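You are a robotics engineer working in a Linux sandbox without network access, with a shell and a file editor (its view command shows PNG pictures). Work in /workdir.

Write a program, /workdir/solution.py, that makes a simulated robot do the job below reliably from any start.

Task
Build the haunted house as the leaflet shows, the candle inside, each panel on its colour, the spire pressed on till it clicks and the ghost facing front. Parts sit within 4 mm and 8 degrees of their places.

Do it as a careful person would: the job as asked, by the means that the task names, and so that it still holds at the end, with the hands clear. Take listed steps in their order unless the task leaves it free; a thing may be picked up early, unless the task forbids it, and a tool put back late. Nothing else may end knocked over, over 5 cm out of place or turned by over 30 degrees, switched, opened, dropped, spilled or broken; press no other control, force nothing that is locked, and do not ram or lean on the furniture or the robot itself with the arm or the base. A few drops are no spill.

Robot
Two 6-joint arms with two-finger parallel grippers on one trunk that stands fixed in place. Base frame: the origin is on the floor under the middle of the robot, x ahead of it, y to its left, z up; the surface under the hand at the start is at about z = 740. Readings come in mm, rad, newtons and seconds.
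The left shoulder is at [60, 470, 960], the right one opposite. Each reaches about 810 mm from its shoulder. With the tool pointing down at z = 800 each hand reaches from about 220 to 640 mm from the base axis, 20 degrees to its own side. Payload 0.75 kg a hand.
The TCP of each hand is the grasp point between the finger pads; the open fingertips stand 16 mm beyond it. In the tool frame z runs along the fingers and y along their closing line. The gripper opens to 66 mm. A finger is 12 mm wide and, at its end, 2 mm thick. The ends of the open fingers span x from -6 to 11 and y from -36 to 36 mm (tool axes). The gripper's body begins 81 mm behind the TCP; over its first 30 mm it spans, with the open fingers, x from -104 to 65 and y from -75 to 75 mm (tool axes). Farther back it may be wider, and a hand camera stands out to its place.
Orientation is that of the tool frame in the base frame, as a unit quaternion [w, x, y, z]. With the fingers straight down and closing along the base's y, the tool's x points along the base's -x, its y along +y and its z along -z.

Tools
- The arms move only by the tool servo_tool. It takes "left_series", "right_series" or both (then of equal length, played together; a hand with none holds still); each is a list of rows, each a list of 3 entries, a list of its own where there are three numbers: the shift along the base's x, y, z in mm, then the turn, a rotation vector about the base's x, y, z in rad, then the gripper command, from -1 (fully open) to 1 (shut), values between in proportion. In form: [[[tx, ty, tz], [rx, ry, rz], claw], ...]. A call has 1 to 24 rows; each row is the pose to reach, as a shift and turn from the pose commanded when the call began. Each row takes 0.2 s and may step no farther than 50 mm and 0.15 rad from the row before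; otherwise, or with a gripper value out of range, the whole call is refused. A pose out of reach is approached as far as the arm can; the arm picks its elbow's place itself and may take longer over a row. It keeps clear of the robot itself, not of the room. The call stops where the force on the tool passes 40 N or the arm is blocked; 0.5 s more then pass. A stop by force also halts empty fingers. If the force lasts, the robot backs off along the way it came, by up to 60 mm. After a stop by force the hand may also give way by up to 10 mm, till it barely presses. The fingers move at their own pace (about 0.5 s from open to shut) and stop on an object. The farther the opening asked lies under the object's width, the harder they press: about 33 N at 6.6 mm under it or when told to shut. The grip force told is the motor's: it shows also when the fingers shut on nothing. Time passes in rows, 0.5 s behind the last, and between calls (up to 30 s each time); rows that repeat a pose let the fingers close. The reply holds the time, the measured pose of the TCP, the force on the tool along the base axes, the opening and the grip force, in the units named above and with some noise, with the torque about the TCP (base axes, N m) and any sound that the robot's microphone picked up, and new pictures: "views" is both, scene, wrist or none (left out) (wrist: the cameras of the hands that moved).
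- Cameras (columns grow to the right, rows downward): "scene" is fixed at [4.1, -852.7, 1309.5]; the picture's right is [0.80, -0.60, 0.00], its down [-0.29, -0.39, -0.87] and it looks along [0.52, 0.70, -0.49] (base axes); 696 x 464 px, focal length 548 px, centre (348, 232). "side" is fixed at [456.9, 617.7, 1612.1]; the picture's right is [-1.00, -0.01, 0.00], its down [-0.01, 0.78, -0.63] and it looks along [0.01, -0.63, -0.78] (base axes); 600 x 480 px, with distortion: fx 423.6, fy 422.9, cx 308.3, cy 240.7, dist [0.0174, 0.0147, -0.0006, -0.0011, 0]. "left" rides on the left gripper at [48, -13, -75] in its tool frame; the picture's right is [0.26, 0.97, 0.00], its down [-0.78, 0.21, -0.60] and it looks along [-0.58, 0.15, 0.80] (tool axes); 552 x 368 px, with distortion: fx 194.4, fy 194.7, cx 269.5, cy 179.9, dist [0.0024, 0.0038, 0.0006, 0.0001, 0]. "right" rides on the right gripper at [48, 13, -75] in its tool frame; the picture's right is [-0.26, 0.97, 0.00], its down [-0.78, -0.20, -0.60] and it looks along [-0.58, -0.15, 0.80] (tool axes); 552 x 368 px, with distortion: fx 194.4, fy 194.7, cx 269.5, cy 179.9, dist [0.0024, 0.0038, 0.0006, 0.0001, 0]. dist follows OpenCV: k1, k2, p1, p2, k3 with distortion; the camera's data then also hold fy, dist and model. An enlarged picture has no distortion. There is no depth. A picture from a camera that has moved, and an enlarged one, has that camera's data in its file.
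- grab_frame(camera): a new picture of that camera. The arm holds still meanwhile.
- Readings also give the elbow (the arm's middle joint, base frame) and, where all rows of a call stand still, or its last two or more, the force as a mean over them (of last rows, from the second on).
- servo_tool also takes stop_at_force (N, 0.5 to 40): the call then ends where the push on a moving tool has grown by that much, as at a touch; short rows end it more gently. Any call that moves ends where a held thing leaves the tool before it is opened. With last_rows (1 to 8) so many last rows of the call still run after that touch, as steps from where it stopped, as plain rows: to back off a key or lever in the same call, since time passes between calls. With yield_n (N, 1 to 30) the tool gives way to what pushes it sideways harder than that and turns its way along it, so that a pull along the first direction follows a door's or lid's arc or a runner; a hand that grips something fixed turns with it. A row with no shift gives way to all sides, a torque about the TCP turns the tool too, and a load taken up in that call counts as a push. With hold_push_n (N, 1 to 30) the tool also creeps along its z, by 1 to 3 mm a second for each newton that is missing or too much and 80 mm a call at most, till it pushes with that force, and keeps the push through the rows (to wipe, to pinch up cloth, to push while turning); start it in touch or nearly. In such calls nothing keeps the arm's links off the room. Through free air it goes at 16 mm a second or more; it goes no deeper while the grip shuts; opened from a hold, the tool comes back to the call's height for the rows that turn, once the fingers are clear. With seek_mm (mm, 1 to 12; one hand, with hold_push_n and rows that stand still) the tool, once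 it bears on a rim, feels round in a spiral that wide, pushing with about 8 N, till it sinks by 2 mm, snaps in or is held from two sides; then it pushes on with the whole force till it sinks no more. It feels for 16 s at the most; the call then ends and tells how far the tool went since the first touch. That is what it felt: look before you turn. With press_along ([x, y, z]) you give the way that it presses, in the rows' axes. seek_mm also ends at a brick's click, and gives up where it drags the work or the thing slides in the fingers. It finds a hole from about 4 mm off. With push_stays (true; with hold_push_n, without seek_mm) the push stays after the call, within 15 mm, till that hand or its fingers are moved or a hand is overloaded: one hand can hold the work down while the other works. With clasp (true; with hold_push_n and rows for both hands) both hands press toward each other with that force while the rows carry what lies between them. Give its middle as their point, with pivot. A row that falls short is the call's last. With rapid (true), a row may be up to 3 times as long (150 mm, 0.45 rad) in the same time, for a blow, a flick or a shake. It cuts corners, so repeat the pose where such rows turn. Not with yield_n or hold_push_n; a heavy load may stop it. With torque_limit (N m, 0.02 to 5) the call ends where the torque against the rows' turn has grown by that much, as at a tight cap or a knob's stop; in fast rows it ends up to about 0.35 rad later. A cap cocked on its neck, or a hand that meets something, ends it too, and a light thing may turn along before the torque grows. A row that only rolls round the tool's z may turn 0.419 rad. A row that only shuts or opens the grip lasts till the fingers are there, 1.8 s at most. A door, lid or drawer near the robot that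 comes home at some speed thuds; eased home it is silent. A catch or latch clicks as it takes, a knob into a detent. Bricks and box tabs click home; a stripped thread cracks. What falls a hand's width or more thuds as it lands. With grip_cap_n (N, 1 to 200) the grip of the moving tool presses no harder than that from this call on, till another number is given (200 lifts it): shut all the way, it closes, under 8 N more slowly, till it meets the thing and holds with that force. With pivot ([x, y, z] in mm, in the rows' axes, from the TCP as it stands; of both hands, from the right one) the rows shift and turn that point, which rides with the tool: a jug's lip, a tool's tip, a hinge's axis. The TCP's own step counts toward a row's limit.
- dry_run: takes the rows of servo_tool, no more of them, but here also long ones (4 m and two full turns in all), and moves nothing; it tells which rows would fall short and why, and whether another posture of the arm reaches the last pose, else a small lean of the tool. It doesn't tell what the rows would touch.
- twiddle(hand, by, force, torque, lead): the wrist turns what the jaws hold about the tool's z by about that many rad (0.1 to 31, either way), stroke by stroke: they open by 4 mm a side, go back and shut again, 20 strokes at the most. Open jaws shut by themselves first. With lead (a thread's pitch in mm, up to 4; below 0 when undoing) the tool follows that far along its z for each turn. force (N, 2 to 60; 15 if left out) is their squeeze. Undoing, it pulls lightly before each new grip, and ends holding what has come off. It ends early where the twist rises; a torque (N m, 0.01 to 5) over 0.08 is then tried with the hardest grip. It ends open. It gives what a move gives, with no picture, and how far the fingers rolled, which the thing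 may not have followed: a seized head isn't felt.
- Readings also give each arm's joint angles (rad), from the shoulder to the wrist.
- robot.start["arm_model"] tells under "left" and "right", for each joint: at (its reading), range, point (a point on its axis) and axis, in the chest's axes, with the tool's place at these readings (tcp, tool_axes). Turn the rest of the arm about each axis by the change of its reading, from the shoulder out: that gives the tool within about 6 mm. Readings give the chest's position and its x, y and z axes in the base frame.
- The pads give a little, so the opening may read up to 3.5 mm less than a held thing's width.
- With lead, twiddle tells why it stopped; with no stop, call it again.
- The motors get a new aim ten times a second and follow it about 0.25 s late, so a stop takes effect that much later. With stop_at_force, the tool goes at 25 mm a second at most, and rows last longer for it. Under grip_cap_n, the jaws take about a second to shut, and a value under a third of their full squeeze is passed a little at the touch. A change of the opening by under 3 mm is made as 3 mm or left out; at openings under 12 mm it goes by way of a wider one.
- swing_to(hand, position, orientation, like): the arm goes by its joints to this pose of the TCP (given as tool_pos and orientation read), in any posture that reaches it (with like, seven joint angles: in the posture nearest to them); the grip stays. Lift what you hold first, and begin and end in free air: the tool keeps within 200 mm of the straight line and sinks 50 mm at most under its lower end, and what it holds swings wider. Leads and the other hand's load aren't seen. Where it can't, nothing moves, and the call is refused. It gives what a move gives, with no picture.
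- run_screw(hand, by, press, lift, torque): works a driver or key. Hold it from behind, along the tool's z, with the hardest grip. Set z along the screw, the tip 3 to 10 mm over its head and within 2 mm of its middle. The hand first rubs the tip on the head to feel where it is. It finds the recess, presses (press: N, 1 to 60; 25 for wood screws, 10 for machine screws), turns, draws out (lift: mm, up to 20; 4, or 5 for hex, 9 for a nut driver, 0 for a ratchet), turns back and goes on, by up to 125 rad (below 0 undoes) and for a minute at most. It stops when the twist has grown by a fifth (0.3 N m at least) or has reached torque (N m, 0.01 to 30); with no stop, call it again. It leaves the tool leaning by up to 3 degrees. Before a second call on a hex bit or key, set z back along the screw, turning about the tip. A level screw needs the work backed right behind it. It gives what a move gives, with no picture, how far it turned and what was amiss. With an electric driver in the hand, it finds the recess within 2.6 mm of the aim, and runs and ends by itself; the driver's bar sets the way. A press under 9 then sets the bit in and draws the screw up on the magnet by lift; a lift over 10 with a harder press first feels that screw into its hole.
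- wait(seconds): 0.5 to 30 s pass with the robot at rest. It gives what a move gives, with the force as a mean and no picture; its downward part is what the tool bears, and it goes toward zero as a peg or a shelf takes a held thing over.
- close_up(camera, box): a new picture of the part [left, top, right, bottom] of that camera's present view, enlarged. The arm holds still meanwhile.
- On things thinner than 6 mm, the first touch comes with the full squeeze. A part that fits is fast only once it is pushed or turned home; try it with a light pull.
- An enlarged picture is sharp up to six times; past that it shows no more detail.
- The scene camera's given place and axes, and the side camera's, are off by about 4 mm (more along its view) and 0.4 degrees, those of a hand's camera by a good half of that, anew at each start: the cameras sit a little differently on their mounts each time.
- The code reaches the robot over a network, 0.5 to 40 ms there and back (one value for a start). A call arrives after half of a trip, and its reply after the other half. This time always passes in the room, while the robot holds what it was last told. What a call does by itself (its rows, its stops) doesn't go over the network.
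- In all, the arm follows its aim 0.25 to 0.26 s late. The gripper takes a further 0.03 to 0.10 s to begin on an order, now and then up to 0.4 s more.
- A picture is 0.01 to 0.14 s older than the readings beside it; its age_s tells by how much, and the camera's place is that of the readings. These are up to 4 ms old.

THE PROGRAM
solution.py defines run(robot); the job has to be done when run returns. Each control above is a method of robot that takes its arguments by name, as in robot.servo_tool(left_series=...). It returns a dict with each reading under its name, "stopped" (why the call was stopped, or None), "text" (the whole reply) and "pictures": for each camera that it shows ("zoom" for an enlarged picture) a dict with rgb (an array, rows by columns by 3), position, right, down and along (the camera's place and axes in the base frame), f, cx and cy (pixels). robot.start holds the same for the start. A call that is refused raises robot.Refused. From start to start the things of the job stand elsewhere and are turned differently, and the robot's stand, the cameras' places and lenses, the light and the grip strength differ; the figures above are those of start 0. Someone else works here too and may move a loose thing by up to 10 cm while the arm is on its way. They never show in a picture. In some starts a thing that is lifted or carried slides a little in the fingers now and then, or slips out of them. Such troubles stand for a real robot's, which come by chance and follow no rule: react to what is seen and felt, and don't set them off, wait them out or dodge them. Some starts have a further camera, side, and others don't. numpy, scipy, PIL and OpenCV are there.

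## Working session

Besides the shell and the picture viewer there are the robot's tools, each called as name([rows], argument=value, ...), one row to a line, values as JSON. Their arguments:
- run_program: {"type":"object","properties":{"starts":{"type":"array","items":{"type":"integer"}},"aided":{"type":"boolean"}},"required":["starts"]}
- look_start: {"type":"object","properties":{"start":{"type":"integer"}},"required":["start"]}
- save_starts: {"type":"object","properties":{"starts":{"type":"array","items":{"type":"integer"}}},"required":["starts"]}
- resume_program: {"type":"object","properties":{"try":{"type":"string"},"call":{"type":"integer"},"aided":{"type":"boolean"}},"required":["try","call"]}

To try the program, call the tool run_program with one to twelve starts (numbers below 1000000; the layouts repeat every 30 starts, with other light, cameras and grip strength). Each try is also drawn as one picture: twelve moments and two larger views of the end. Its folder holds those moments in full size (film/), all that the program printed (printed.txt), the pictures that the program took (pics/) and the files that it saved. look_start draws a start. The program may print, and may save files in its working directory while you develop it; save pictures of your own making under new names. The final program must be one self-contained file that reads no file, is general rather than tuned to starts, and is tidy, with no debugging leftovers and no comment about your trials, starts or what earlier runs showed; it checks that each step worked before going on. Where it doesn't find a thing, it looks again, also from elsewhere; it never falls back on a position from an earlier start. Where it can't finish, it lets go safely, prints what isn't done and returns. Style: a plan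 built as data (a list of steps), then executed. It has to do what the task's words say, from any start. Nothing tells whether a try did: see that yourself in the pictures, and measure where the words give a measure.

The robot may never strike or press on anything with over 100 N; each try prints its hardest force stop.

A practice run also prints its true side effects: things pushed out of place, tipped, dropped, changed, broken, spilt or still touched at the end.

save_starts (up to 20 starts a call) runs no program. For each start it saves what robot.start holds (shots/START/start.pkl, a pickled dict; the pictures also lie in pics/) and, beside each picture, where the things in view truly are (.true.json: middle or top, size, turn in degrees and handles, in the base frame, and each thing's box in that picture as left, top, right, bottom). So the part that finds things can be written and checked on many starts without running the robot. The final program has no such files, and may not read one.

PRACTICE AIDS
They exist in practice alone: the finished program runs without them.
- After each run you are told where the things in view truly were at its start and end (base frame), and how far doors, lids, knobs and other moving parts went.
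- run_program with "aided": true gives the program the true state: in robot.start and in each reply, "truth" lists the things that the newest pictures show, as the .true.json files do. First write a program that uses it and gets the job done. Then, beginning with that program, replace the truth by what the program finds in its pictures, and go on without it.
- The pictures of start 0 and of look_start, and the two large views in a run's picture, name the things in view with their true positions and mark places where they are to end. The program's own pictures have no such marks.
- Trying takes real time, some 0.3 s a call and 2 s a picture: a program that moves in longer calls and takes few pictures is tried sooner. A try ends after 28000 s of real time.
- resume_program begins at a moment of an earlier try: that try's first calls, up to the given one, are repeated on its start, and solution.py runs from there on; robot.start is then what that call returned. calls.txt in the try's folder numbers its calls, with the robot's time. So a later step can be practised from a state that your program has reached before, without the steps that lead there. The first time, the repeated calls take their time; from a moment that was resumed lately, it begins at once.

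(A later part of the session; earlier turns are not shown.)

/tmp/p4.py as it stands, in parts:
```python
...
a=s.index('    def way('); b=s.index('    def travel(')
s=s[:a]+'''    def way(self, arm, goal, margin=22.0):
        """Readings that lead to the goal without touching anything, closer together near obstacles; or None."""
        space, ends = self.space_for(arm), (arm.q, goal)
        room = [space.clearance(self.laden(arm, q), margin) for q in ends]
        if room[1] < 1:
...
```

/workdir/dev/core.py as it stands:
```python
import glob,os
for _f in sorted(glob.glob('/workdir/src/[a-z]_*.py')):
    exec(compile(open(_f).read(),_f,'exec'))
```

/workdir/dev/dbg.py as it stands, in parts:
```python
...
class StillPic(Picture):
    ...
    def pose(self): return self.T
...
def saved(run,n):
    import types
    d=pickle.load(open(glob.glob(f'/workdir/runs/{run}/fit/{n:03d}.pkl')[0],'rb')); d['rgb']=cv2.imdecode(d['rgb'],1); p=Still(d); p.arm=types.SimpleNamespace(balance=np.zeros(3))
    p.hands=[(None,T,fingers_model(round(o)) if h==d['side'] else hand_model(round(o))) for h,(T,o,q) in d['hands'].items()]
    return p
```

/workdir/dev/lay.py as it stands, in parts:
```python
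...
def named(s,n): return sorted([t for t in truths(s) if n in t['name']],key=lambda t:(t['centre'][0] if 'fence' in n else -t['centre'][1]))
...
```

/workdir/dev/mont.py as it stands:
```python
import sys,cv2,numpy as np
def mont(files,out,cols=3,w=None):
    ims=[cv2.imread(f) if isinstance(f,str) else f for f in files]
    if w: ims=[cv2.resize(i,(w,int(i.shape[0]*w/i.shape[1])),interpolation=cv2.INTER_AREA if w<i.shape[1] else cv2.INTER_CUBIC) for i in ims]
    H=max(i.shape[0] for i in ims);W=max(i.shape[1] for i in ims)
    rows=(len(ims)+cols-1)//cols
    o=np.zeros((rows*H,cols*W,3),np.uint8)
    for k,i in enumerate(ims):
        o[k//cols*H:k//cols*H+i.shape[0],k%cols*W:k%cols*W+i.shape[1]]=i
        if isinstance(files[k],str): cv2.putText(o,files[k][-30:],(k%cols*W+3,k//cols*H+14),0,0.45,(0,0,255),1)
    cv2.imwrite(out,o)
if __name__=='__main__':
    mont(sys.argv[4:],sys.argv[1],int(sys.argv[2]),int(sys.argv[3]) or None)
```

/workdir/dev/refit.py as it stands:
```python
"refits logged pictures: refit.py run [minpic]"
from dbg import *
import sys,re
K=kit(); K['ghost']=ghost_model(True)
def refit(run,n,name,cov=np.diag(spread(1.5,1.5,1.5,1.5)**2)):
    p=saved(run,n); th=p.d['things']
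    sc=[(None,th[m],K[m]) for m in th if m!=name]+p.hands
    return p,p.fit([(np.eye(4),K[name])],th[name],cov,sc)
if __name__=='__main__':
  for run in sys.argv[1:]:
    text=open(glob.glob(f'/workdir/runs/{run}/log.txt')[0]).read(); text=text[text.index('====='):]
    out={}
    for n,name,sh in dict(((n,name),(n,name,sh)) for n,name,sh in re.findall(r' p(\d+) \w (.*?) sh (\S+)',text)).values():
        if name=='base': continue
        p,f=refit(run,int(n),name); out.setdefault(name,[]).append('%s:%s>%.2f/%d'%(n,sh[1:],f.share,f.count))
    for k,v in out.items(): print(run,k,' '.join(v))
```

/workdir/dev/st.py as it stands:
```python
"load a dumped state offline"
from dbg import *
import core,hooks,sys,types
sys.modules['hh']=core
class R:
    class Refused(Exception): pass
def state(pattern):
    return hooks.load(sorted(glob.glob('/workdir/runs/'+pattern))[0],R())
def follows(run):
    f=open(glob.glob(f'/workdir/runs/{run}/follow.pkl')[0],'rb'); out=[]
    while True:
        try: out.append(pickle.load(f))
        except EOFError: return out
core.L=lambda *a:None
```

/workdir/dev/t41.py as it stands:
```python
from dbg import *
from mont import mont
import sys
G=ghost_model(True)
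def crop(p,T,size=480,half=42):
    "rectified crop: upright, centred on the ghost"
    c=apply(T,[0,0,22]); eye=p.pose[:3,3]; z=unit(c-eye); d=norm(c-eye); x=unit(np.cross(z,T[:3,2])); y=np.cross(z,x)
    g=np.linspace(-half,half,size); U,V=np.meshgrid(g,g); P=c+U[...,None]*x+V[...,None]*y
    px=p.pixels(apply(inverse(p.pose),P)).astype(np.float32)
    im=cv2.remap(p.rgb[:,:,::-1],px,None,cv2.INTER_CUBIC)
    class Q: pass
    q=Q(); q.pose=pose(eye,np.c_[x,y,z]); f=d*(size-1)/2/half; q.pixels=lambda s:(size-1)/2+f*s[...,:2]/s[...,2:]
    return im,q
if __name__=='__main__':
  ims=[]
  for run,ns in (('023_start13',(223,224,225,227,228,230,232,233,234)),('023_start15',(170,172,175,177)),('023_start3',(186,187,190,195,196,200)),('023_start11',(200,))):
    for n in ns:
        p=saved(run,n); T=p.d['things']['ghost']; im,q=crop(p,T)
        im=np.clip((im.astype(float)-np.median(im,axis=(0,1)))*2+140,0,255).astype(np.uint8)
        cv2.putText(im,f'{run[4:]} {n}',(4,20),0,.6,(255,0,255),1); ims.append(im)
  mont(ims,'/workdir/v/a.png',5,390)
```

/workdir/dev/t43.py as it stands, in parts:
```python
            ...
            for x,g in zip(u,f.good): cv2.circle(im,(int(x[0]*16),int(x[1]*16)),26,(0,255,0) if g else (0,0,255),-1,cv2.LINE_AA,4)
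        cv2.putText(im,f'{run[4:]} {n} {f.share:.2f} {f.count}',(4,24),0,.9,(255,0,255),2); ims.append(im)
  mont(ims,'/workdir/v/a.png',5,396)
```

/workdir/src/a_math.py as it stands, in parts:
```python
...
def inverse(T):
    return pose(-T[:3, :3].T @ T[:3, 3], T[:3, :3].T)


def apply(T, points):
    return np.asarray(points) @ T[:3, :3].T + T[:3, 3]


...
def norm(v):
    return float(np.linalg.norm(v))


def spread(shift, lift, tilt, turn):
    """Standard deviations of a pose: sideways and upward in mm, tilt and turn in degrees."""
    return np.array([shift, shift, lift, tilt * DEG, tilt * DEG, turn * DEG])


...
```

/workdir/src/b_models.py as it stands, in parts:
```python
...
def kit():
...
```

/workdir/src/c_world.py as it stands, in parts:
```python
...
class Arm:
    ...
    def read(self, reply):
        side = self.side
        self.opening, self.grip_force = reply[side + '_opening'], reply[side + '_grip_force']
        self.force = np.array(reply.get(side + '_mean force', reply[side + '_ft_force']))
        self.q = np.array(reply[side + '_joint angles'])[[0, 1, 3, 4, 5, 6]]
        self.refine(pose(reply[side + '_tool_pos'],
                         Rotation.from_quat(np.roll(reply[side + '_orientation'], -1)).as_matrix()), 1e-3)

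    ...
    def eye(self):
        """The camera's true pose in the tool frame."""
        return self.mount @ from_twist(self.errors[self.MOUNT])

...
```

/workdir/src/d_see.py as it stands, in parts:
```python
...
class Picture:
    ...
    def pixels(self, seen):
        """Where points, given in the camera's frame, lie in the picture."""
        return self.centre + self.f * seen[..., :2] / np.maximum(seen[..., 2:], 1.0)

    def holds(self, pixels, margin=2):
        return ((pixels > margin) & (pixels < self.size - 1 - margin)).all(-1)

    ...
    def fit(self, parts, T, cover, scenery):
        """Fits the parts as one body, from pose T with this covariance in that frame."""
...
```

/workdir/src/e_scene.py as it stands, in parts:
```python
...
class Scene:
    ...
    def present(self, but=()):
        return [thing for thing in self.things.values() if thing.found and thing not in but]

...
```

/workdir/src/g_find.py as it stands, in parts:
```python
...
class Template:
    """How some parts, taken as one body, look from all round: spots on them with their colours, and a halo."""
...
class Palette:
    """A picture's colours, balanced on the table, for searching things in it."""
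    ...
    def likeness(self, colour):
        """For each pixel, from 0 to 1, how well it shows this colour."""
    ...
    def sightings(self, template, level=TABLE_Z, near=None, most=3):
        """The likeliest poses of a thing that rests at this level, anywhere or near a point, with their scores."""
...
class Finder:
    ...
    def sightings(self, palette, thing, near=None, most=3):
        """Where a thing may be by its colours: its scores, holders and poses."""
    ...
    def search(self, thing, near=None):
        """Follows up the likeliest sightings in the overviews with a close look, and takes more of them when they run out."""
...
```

```bash
cd /workdir/dev && cat > t45.py <<'E'
from st import *
from lay import *
from mont import mont
import sys,re
K=kit()
def overviews(run):
    text=open(f'/workdir/runs/{run}/log.txt').read(); text=text[:text.index('search post rack')]
    used=set(map(int,re.findall(r' p(\d+) ',text))); return [n for n in range(1,max(used)) if n not in used]
def case(run):
    s=int(run.split('start')[1]); b=state(run+'/state/*install_candle*'); g=named(s,'ghost')[0]
    known=[(t,t.pose,K[t.name]) for t in b.scene.present() if t.name!='ghost']
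    return s,b,np.array(g['centre']),known
if __name__=='__main__':
  ims=[]; tpl=Template([(np.eye(4),K['ghost'])])
  for run in sys.argv[1:]:
    s,b,c,known=case(run); out=[]
    for n in overviews(run):
        p=saved(run,n); pal=Palette(p,p.pose,[(1,T,m) for _,T,m in p.hands]+known); S=pal.sightings(tpl,most=5)
        for sc,T in S:
            m=apply(T,K['ghost'].middle); out.append((sc,n,m,norm((m-c)[:2])<25,T[2,2]<.9))
        u=p.pixels(apply(inverse(p.pose),c))
        if p.holds(u,20):
            im=p.rgb[:,:,::-1].copy(); lk=(pal.likeness(tpl.colours[0])*255).astype(np.uint8)[...,None].repeat(3,2)
            cv2.circle(lk,tuple(u.astype(int)),30,(0,255,0)); 
            for sc,T in S: cv2.circle(lk,tuple(p.pixels(apply(inverse(p.pose)@T,K['ghost'].middle)).astype(int)),3,(0,0,255),-1)
            ims+=[im,lk]
    print(run,c,' '.join('%.2f%s%s(%d,%d)'%(o[0],'*'*o[3],'L'*int(o[4]),*o[2][:2]) for o in sorted(out,key=lambda o:-o[0])[:8]))
  mont(ims[:24],'/workdir/v/a.png',4,490)
E
python t45.py 023_start{13,2,14,6,1,9,5,10,11,12,15,3}
```

```text
023_start13 [ 406. -470.  773.] 0.63*(411,-465) 0.56*(413,-464) 0.55*L(422,-457) 0.55*L(422,-457) 0.54*L(421,-457) 0.54*L(421,-457) 0.53*L(417,-461) 0.53*L(417,-461)
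023_start2 [ 498. -395.  780.] 0.37(326,184) 0.34L(720,290) 0.33(702,205) 0.33L(711,88) 0.33(703,292) 0.33L(713,180) 0.32L(713,205) 0.31L(705,183)
023_start14 [ 484. -289.  780.] 0.48(382,316) 0.38L(276,-682) 0.35L(274,-681) 0.33L(701,213) 0.32L(273,-676) 0.32(700,134) 0.31L(717,309) 0.31L(708,112)
023_start6 [ 534. -506.  780.] 0.30L(701,-2) 0.29L(708,112) 0.29L(690,-13) 0.28L(355,358) 0.28L(700,4) 0.28L(705,10) 0.28L(697,79) 0.28L(702,-3)
023_start1 [ 523. -555.  754.] 0.49*L(521,-556) 0.48*L(521,-556) 0.46*L(521,-556) 0.45*L(524,-560) 0.44*L(521,-559) 0.41*L(531,-563) 0.41*L(531,-562) 0.40*L(526,-560)
023_start9 [ 519. -465.  773.] 0.65*(522,-467) 0.62*L(533,-460) 0.62*L(533,-460) 0.60*L(539,-462) 0.58*L(536,-464) 0.58*L(538,-462) 0.58*(521,-469) 0.58*L(538,-462)
023_start5 [ 578. -439.  773.] 0.53*L(595,-426) 0.52*L(593,-428) 0.49*(577,-436) 0.48*L(590,-426) 0.47L(603,-420) 0.47*L(589,-428) 0.47L(603,-420) 0.46*(575,-436)
023_start10 [ 553. -423.  780.] 0.15(472,182) 0.09(463,184) 0.09L(620,-571) 0.08(595,-393) 0.07L(634,-608) 0.07(742,91) 0.07L(187,112) 0.06(468,197)
023_start11 [ 562. -407.  780.] 0.37L(707,39) 0.37L(709,125) 0.37(288,242) 0.36(708,139) 0.35L(708,37) 0.34L(723,131) 0.34L(727,128) 0.33L(699,118)
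023_start12 [ 447. -449.  773.] 0.53*(461,-448) 0.52L(476,-432) 0.52*(455,-448) 0.52L(471,-437) 0.52*L(469,-438) 0.50*L(467,-437) 0.32L(473,-448) 0.31*L(470,-442)
023_start15 [ 502. -400.  780.] 0.39L(736,212) 0.38L(721,189) 0.38L(737,0) 0.38L(733,96) 0.37L(739,207) 0.37L(730,206) 0.35L(735,105) 0.35L(724,183)
023_start3 [ 514. -540.  773.] 0.57*(513,-544) 0.56*L(528,-537) 0.55*L(529,-537) 0.55*(514,-544) 0.51*L(522,-540) 0.49*L(525,-535) 0.47*L(522,-540) 0.47*L(522,-540)
```

View /workdir/v/a.png

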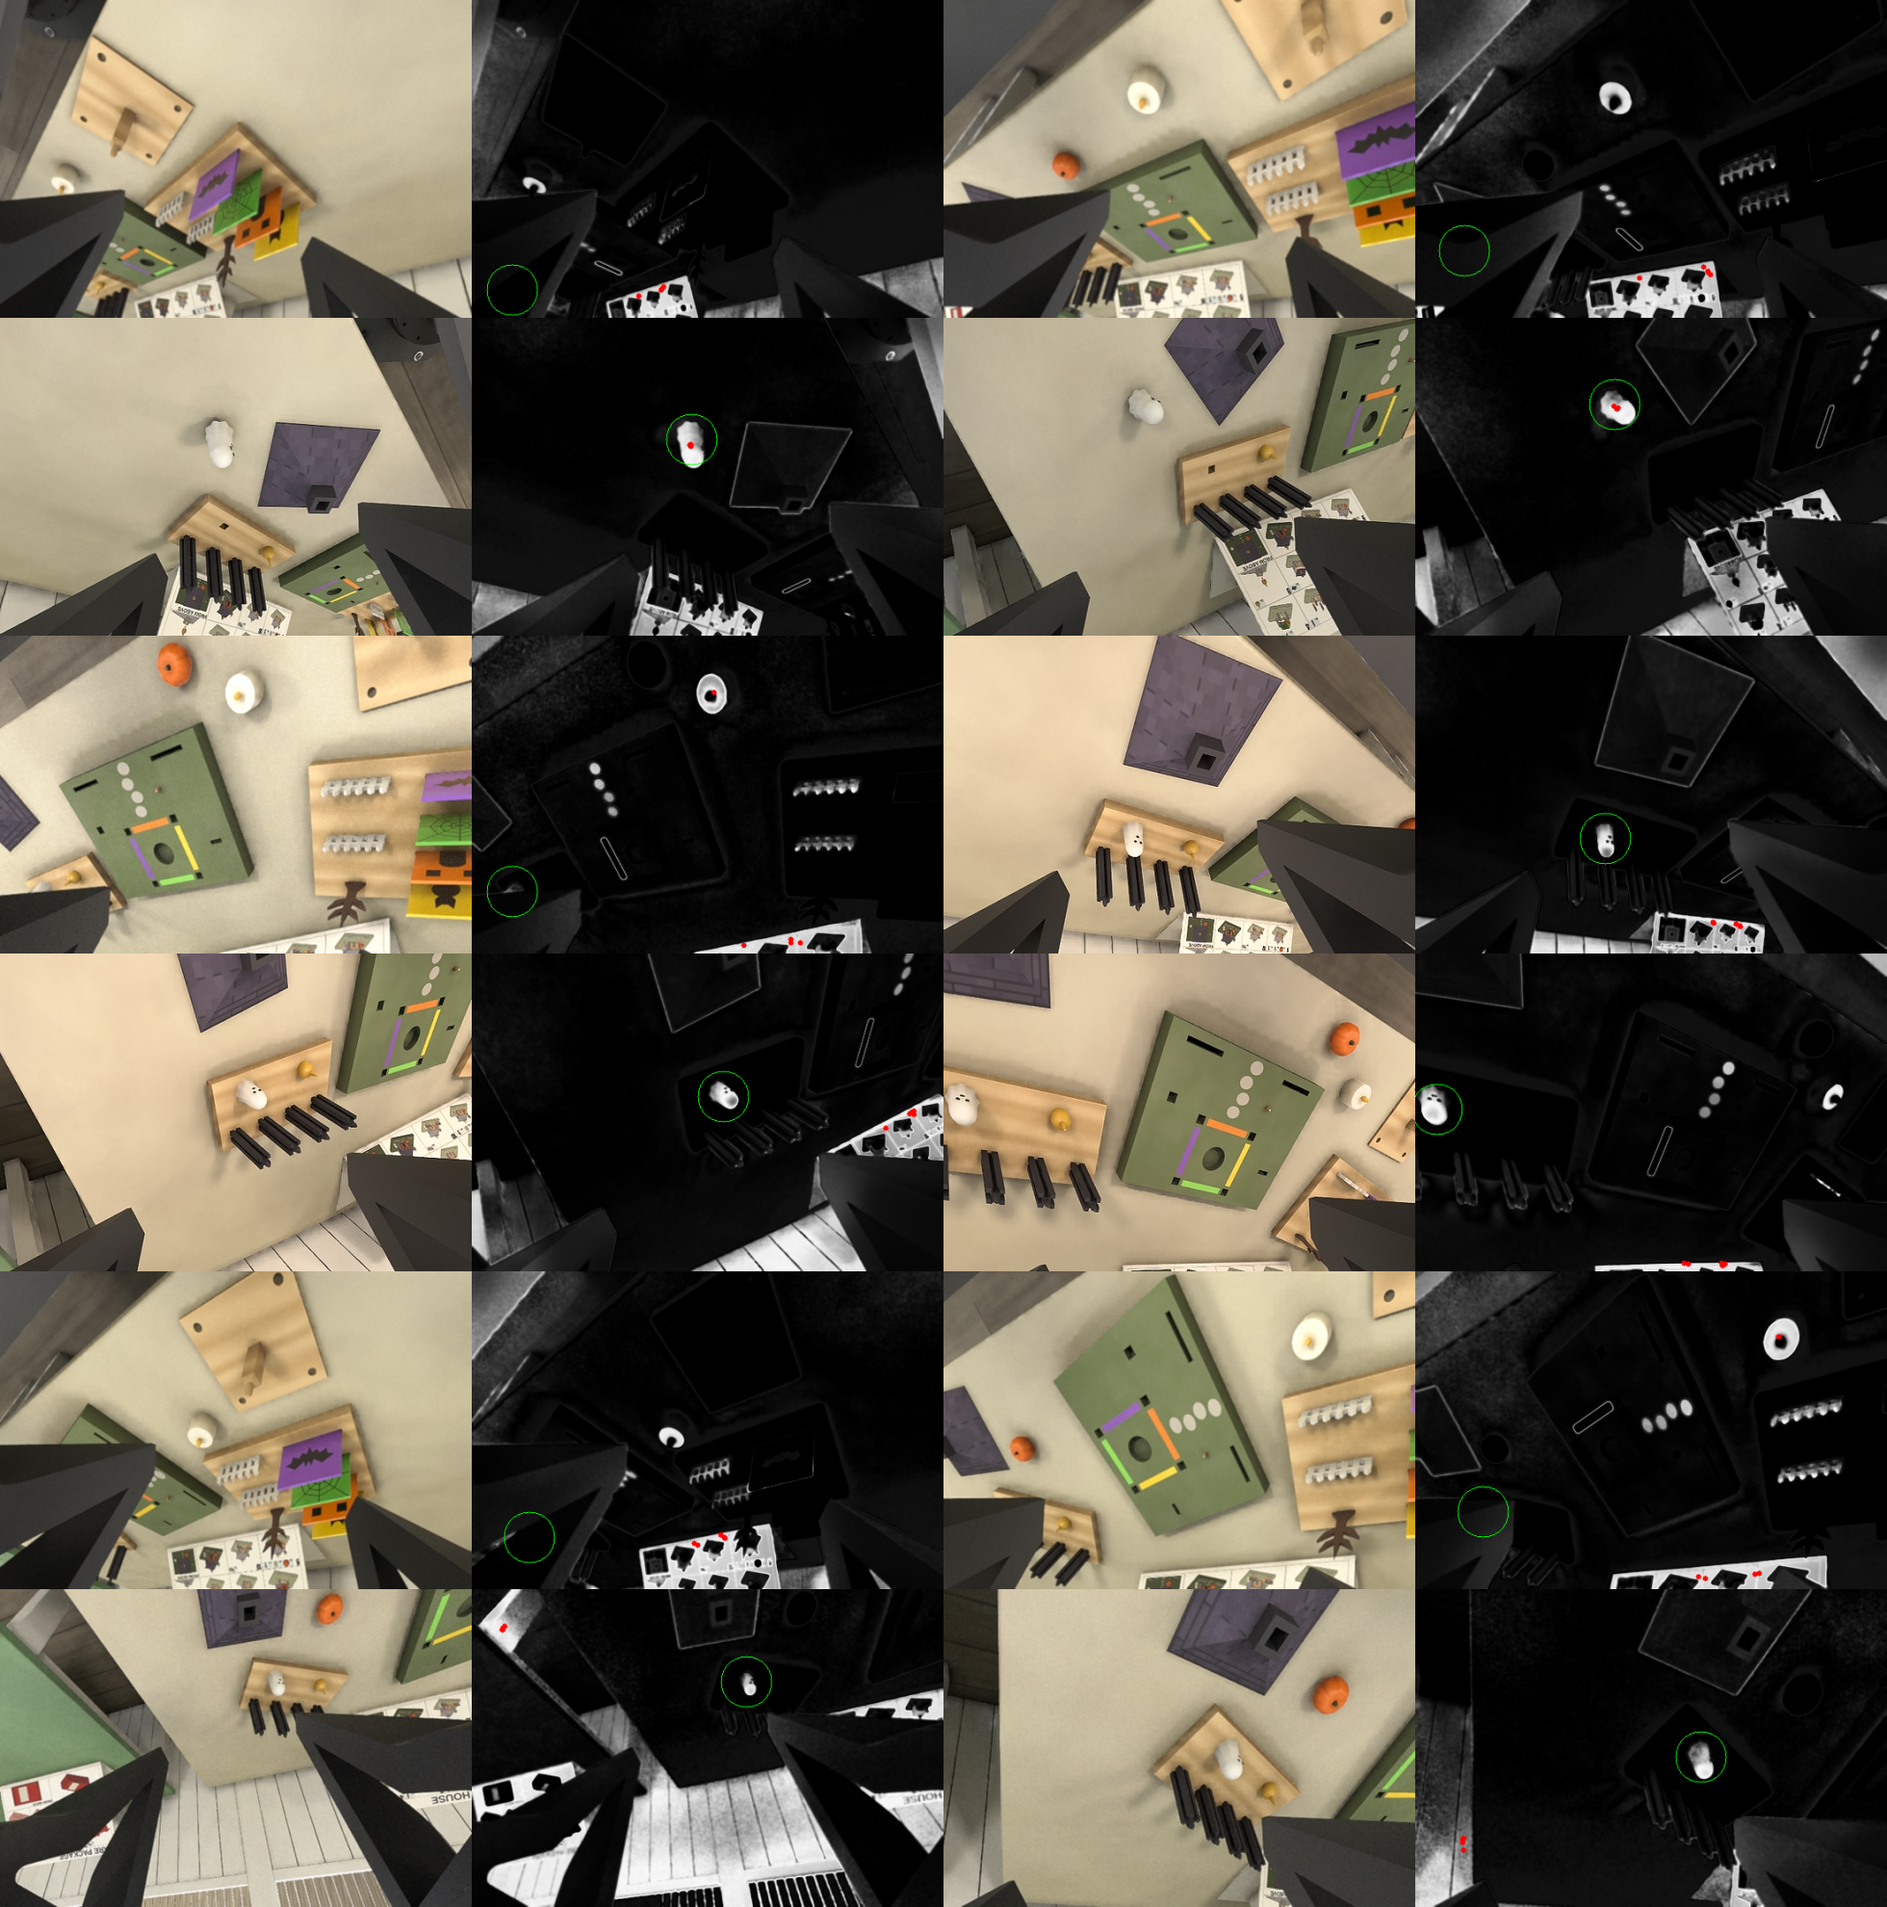

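```bash
cd /workdir && python - <<'E'
import re,glob,numpy as np
for f in sorted(glob.glob('runs/023_start*/log.txt')+glob.glob('runs/02[012]_start*/log.txt')):
    cur=None; held=False; out=[]
    for l in open(f):
        m=re.search('===== (\w+) (.*?) \d+ cpu',l)
        if m: cur=m[2]; held=False
        if ' grip ' in l: held=True
        if ' at 0' in l: held=False
        m=re.search(r' p(\d+) (\w) (.*?) sh (\S+) n (\d+) su (\d+) \[(.*)\]',l)
        if m and held and m[3]==cur and float(m[4])>.7 and int(m[5])>=20:
            v=np.array(m[7].split(),float)
            if np.linalg.norm(v[:3])>2.5 or np.linalg.norm(v[3:])>2.5: out.append(f'{cur} p{m[1]}{m[2]} su{m[6]} {v}')
    print(f[5:-8],*out,sep='\n    ')
E
for s in 11 12 2; do echo == $s; grep -B5 -A1 'TROUBLE the [fop].* is not' runs/023_start$s/log.txt | cut -c1-110; done
```

```text
021_start0
    base p40l su1 [ 1.9 -2.3  0.5  0.  -0.1  0.9]
    post 4 p82l su2 [ 2.  -2.1  0.9 -0.9 -0.8 -0.3]
    orange panel p119r su8 [ 3.2 -1.  -4.5 -0.4 -2.5 -1.1]
    ceiling p141r su8 [-0.5 -0.9 -3.1  0.4  0.7  0.3]
021_start4
    post 4 p104l su32 [-10.4  -8.6  -8.4  -1.6   5.5  22.3]
    post 4 p118r su5 [ 1.7 -2.3 -0.1 -1.9 -0.1  2.2]
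    ceiling p174l su4 [-1.5  2.3 -0.5 -0.1  0.6  0.4]
    spire p265r su15 [ -4.2  -4.3   1.4 -17.4  22.8   0.1]
021_start7
    post 2 p59l su5 [-1.1  1.5 -2.4  1.6  0.1 -0.8]
    yellow panel p94r su8 [ 5.6  0.4 -3.5 -0.6 -3.8 -0.8]
    green panel p105r su3 [ 0.6 -0.1 -2.8  0.5 -0.2  0.2]
    ceiling p148l su12 [ 0.3 -0.3 -2.5 -0.3 -0.3 -0. ]
021_start8
    base p43r su1 [ 2.2 -2.2  0.4 -0.1 -0.1  0.3]
    yellow panel p95r su9 [-0.  -0.9 -5.2  0.8  0.1 -0.4]
    roof p151l su11 [-3.1  0.4  1.6 -0.8  0.6 -0.5]
022_start0
023_start1
    candle p33r su5 [-1.3 -1.7 -3.  -0.4  0.4  0.1]
    post 3 p67r su3 [-0.5  0.4 -2.6 -0.  -0.4 -0.1]
023_start10
    base p47r su1 [-2.7  3.4  0.3  0.1  0.1  2. ]
    panel rack p100l su3 [ 6.1 -3.4  0.5 -0.1 -0.  -3.7]
023_start11
    base p44r su0 [ 2.6 -1.  -0.2  0.  -0.1  0.8]
    roof p149l su10 [-1.5  1.8  1.1 -0.   1.2 -1.1]
023_start12
    base p44l su1 [ 3.4 -3.3  0.5 -0.   0.   2.3]
    green panel p108r su3 [ 2.4 -1.7  0.  -1.2 -0.9 -0.5]
023_start13
    base p74l su1 [ 3.2 -1.7  0.4 -0.1  0.1  1.7]
    roof p181l su9 [-2.2 -0.6  1.4 -1.3  0.6 -1. ]
    ghost p235l su0 [ 0.2 -0.5  0.9 -2.3 -1.5  0.9]
    ghost p252r su0 [-0.8  1.8 -0.   8.2  2.2  0.1]
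023_start14
    base p49l su1 [ 3.4 -1.   0.5 -0.  -0.  -1.1]
    spire p161l su6 [-4.   1.3 -0.1  0.6  1.3  0.1]
    pumpkin p170r su6 [ 2.7  2.1  0.8 -0.4 -0.8 -0. ]
023_start15
023_start2
    base p57l su1 [ 1.2 -3.7  0.  -0.   0.1  2.8]
023_start3
    green panel p103l su1 [0.3 2.6 0.5 1.3 0.2 0.2]
    purple panel p132l su6 [-0.7 -0.9  3.   0.2 -0.8  0.1]
    fence 2 p234r su4 [-2.5  0.6 -1.1  0.7 -0.  -1.4]
023_start5
    base p56l su0 [ 3.1  0.3  0.1 -0.  -0.   0.2]
023_start6
    base p68r su1 [ 2.8 -0.6  0.5  0.  -0.1  0.3]
    yellow panel p118r su5 [ 1.4  2.7 -0.7  0.6 -1.1 -0.8]
    orange panel p142r su6 [ 1.5 -7.2 -1.5 -5.  -1.6  0.1]
    purple panel p163l su7 [-0.1 -0.8  4.   0.1 -0.3 -0.2]
023_start9
    roof p137l su7 [-0.5  3.2  0.3  0.4 -0.2 -0.6]
== 11
 885   p115 r base sh 1.00 n 13 su 0 [-0.   0.1  0.   0.  -0.   0. ]
 885   p115 r base sh 1.00 n 13 su 0 [ 0.  -0.   0.   0.  -0.   0.1]
 885   p115 r orange panel sh 0.00 n 0 su 0 [0. 0. 0. 0. 0. 0.]
 886   p116 l base sh 0.98 n 172 su 1 [ 0.2  0.2  0.3 -0.1  0.  -0.1]
 886   p116 l orange panel sh 0.49 n 24 su 8 [ 0.5 -1.2 -0.   1.8  0.8  4.8]
 886 TROUBLE the orange panel is not where it was
 899   p117 r base sh 0.95 n 450 su 1 [-0.  -0.2  0.5 -0.  -0.   0.2]
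--
1735   p221 l fence 1 sh 0.59 n 55 su 0 [ 0.2  0.1 -0.1  0.   0.2 -0.1]
1738   p222 l panel rack sh 0.76 n 147 su 3 [-0.2 -0.8 -1.  -0.   0.1 -0. ]
1738   p222 l fence 1 sh 0.49 n 37 su 0 [ 0.   0.1 -0.1 -0.1 -0.2  0.1]
1738   p222 l fence 1 sh 0.79 n 38 su 6 [-0.  -6.7  0.5  0.6  0.5 -0.5]
1738   p222 l fence 1 sh 0.47 n 51 su 0 [-0.   0.5  0.   0.1  0.1  0.3]
1738 TROUBLE the fence 1 is not where it was
1745   p223 l panel rack sh 0.95 n 490 su 1 [-0.2  1.4  0.  -0.1  0.  -0. ]
--
1763   p226 l fence 1 sh 0.70 n 48 su 0 [ 0.2  0.3 -0.1  0.  -0.1  0.2]
1764   p227 l panel rack sh 0.83 n 130 su 0 [-0.2 -0.1 -0.3 -0.   0.  -0. ]
1764   p227 l fence 1 sh 0.45 n 34 su 0 [-0.1 -0.1 -0.  -0.  -0.   0.1]
1764   p227 l fence 1 sh 0.43 n 33 su 0 [-0.1 -0.  -0.  -0.  -0.   0.1]
1765   p227 l fence 1 sh 0.67 n 50 su 0 [ 0.1 -0.1 -0.1 -0.   0.1  0.2]
1768 TROUBLE the fence 1 is not where it was
1777   p228 l panel rack sh 0.93 n 328 su 2 [ 0.3  1.7 -0.3  0.2  0.   0. ]
--
1785 route fence 1 5.6 ['left', 'right']
1794   p230 l panel rack sh 0.96 n 123 su 1 [-0.2 -1.   0.2 -0.  -0.   0.1]
1794   p230 l fence 1 sh 0.50 n 75 su 4 [-2.2  0.2  0.3  0.2  0.2 -0.1]
1794   p230 l fence 1 sh 0.22 n 65 su 1 [-1.4 -0.1  0.3 -0.  -0.2  0.9]
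1794   p230 l fence 1 sh 0.43 n 104 su 3 [-0.3  0.1  0.7 -0.1 -1.1  0. ]
1794 TROUBLE the fence 1 is not where it was
1801   p231 l panel rack sh 0.95 n 360 su 1 [-0.1  1.5 -0.1 -0.   0.  -0.1]
--
1833   p236 l fence 1 sh 0.85 n 85 su 0 [-0.6 -0.3  0.5 -0.4  0.8 -0.2]
1841   p237 l fence 1 sh 0.71 n 99 su 0 [-0.4  0.1  0.1 -0.3  0.4 -0.2]
1853   p238 r fence 1 sh 0.49 n 48 su 3 [ 1.  -0.4  2.1 -0.8 -0.2  0.1]
1853   p238 r fence 1 sh 0.35 n 41 su 2 [-0.6 -1.6  3.  -2.   0.3 -1. ]
1853   p238 r fence 1 sh 0.47 n 65 su 3 [ 9.7  3.2 -4.5  1.6 -7.1  2.5]
1853 TROUBLE the fence 1 is not where it was
1865   p239 r fence 1 sh 0.88 n 135 su 0 [-0.4 -0.7 -0.1 -0.8 -0.4 -0.2]
== 12
 941 route orange panel 0.1 ['left']
 948   p114 l panel rack sh 0.89 n 335 su 1 [ 0.3  0.3  0.7  0.  -0.1  0.1]
 948   p114 l orange panel sh 0.34 n 37 su 3 [-0.5 -0.   0.   0.2 -2.3 -0.1]
 948   p114 l orange panel sh 0.30 n 31 su 1 [-2.3  1.  -0.  -0.3 -1.3 -0.3]
 948   p114 l orange panel sh 0.61 n 28 su 2 [-7.9 -0.2 -0.   0.1 -0.5 -4.4]
 948 TROUBLE the orange panel is not where it was
 959   p115 l panel rack sh 0.91 n 248 su 1 [ 0.2 -1.6  0.  -0.  -0.   0.1]
--
1065 route purple panel 2.4 ['left']
1071   p127 l panel rack sh 0.99 n 201 su 1 [ 0.3  1.4  0.3  0.1  0.  -0. ]
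1071   p127 l purple panel sh 0.19 n 12 su 4 [-0.8 -0.  -0.   0.1 -2.6  0.3]
1071   p127 l purple panel sh 0.44 n 28 su 8 [-3.9  0.7  0.  -0.3 -1.1  6.2]
1071   p127 l purple panel sh 0.54 n 17 su 1 [-7.9 -1.6 -0.   0.  -0.5  2.4]
1071 TROUBLE the purple panel is not where it was
1083   p128 l panel rack sh 0.94 n 287 su 1 [-0.3 -1.4 -0.1  0.   0.1  0.1]
== 2
 593 route post 3 1.4 ['right']
 603   p80 r post rack sh 0.97 n 30 su 0 [ 0.6 -0.  -0.1 -0.  -0.  -0.1]
 603   p80 r post 3 sh 0.00 n 0 su 0 [0. 0. 0. 0. 0. 0.]
 603   p80 r post 3 sh 0.00 n 0 su 0 [0. 0. 0. 0. 0. 0.]
 603   p80 r post 3 sh 0.00 n 0 su 0 [0. 0. 0. 0. 0. 0.]
 603 TROUBLE the post 3 is not where it was
 614   p81 r post rack sh 0.74 n 212 su 1 [ 0.1  0.9 -0.5 -0.1 -0.1  0. ]<stdin>:5: SyntaxWarning: invalid escape sequence '\w'
```

```bash
cd /workdir && python dev/mont.py v/a.png 3 640 runs/023_start11/fit/{115,116,222,227,230,238}.jpg runs/023_start12/fit/{114,127}.jpg runs/023_start2/fit/080.jpg
```

```text
(no output)
```

View /workdir/v/a.png

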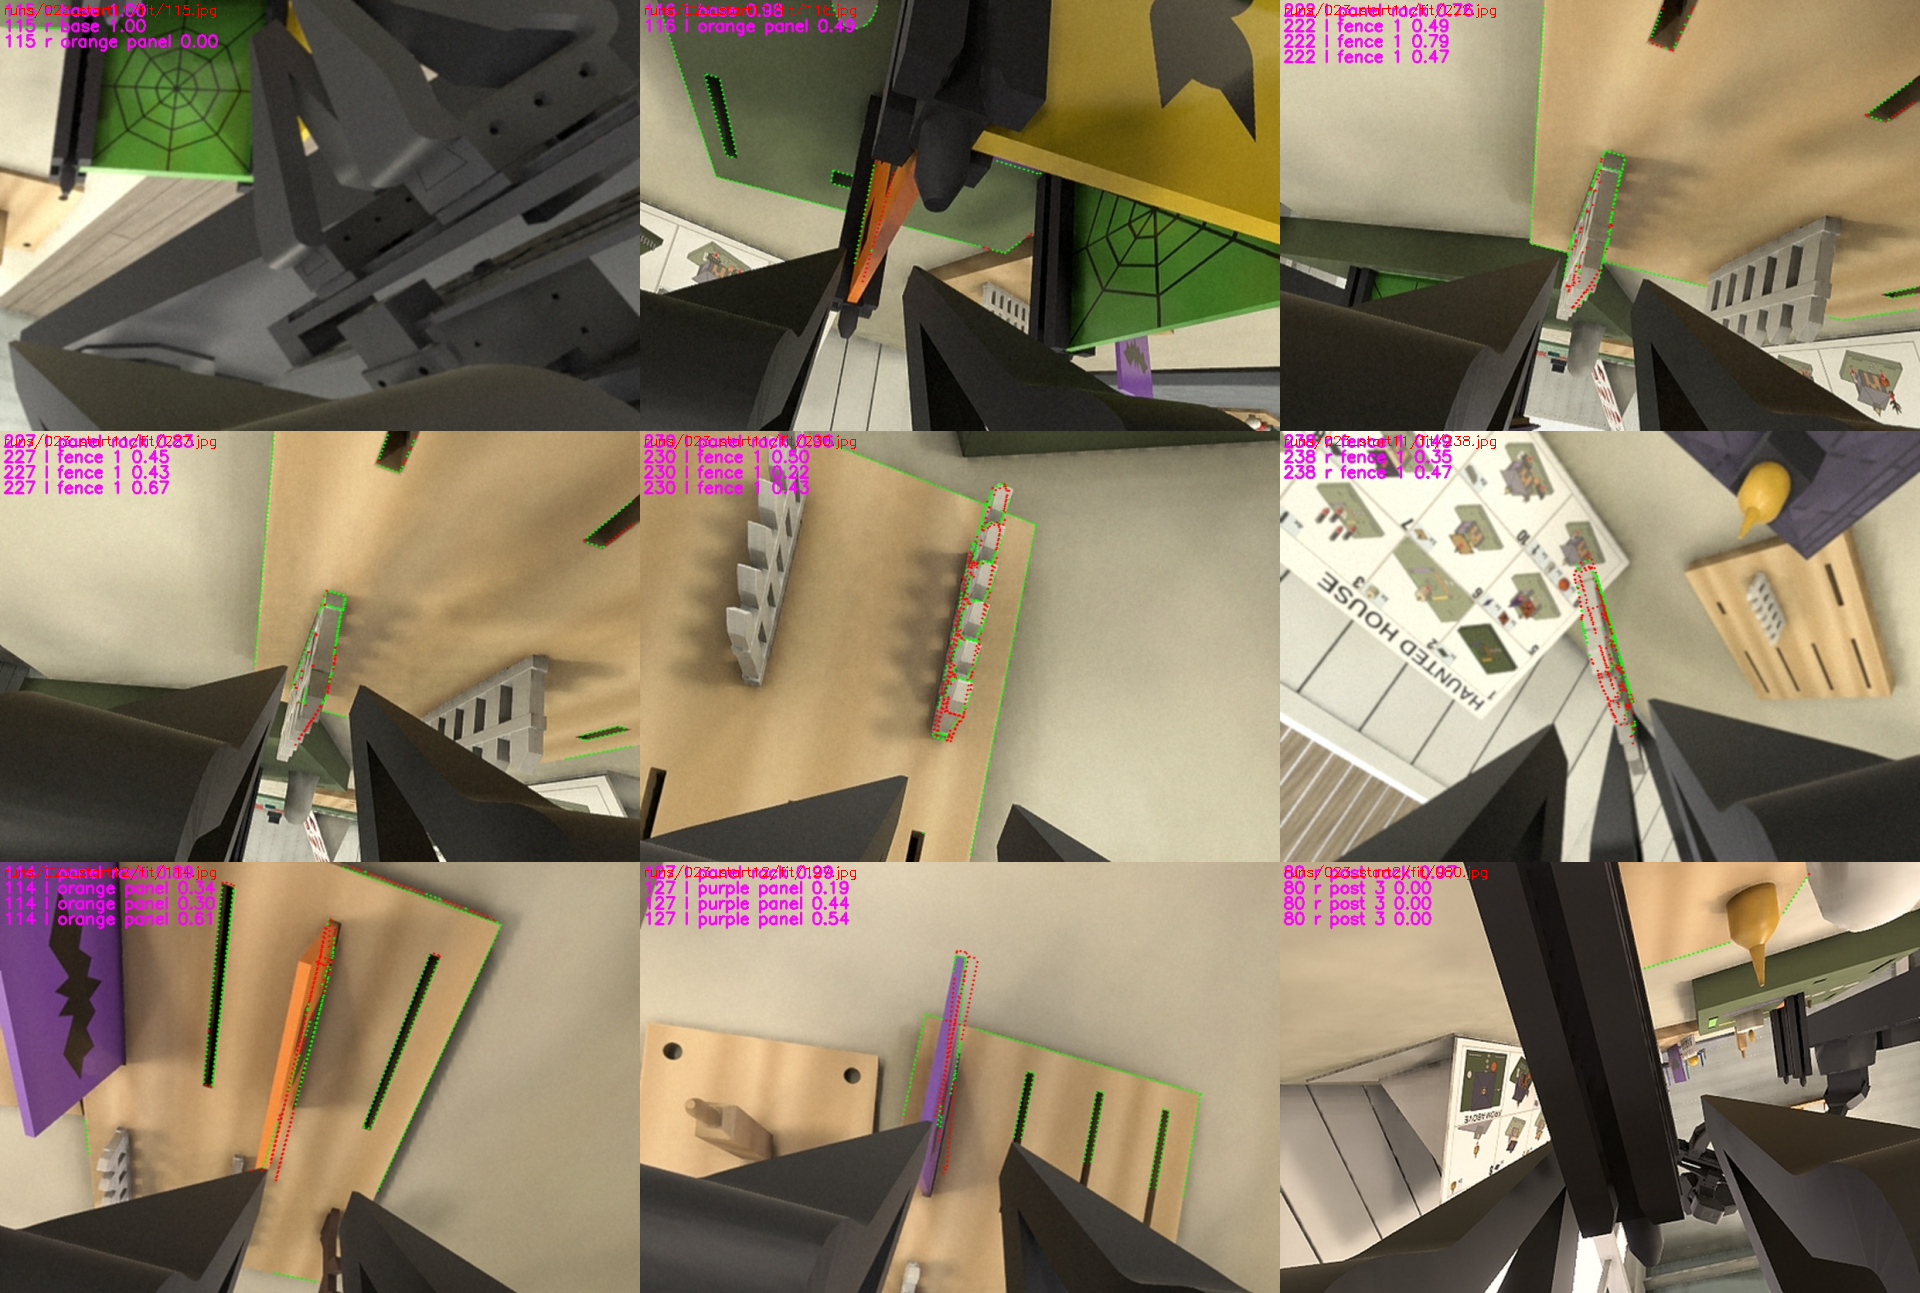

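```bash
cd /workdir/dev && cat > t46.py <<'E'
from t41 import *
from refit import K
import re
def pics(name,runs):
    out=[]
    for run in runs:
        t=open(f'/workdir/runs/{run}/log.txt').read()
        for n,nm in dict.fromkeys(re.findall(r' p(\d+) \w (%s.?.?) sh \S+ n [1-9]\d+ '%name,t)): out.append((run,int(n),nm.strip()))
    return out
def tfit(p,name,G,sd=spread(1,1,1.5,1.5)):
    th=p.d['things']; sc=[(None,th[m],K[m]) for m in th if m!=name]+p.hands
    return p.fit([(np.eye(4),G)],th[name],np.diag(sd**2),sc)
def sheet(C,G,half=48,cols=5):
    ims=[]
    for run,n,name in C:
        p=saved(run,n); f=tfit(p,name,G); T=f.pose; im,q=crop(p,T@pose((0,0,G.middle[2]-22)),600,half)
        if f.edges is not None:
            u=q.pixels(apply(inverse(q.pose)@T,f.edges.points))
            for x,g in zip(u,f.good): cv2.circle(im,(int(x[0]*16),int(x[1]*16)),22,(0,255,0) if g else (0,0,255),-1,cv2.LINE_AA,4)
        cv2.putText(im,f'{run[4:]} {n} {f.share:.2f} {f.count}',(4,24),0,.9,(255,0,255),2); ims.append(im)
    mont(ims,'/workdir/v/a.png',cols,1960//cols)
if __name__=='__main__':
    C=pics('fence',('023_start11','023_start3','022_start0')); print(len(C))
    sheet(C[::len(C)//16][:16],K['fence 1'],cols=4)
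E
python t46.py
```

```text
111
```

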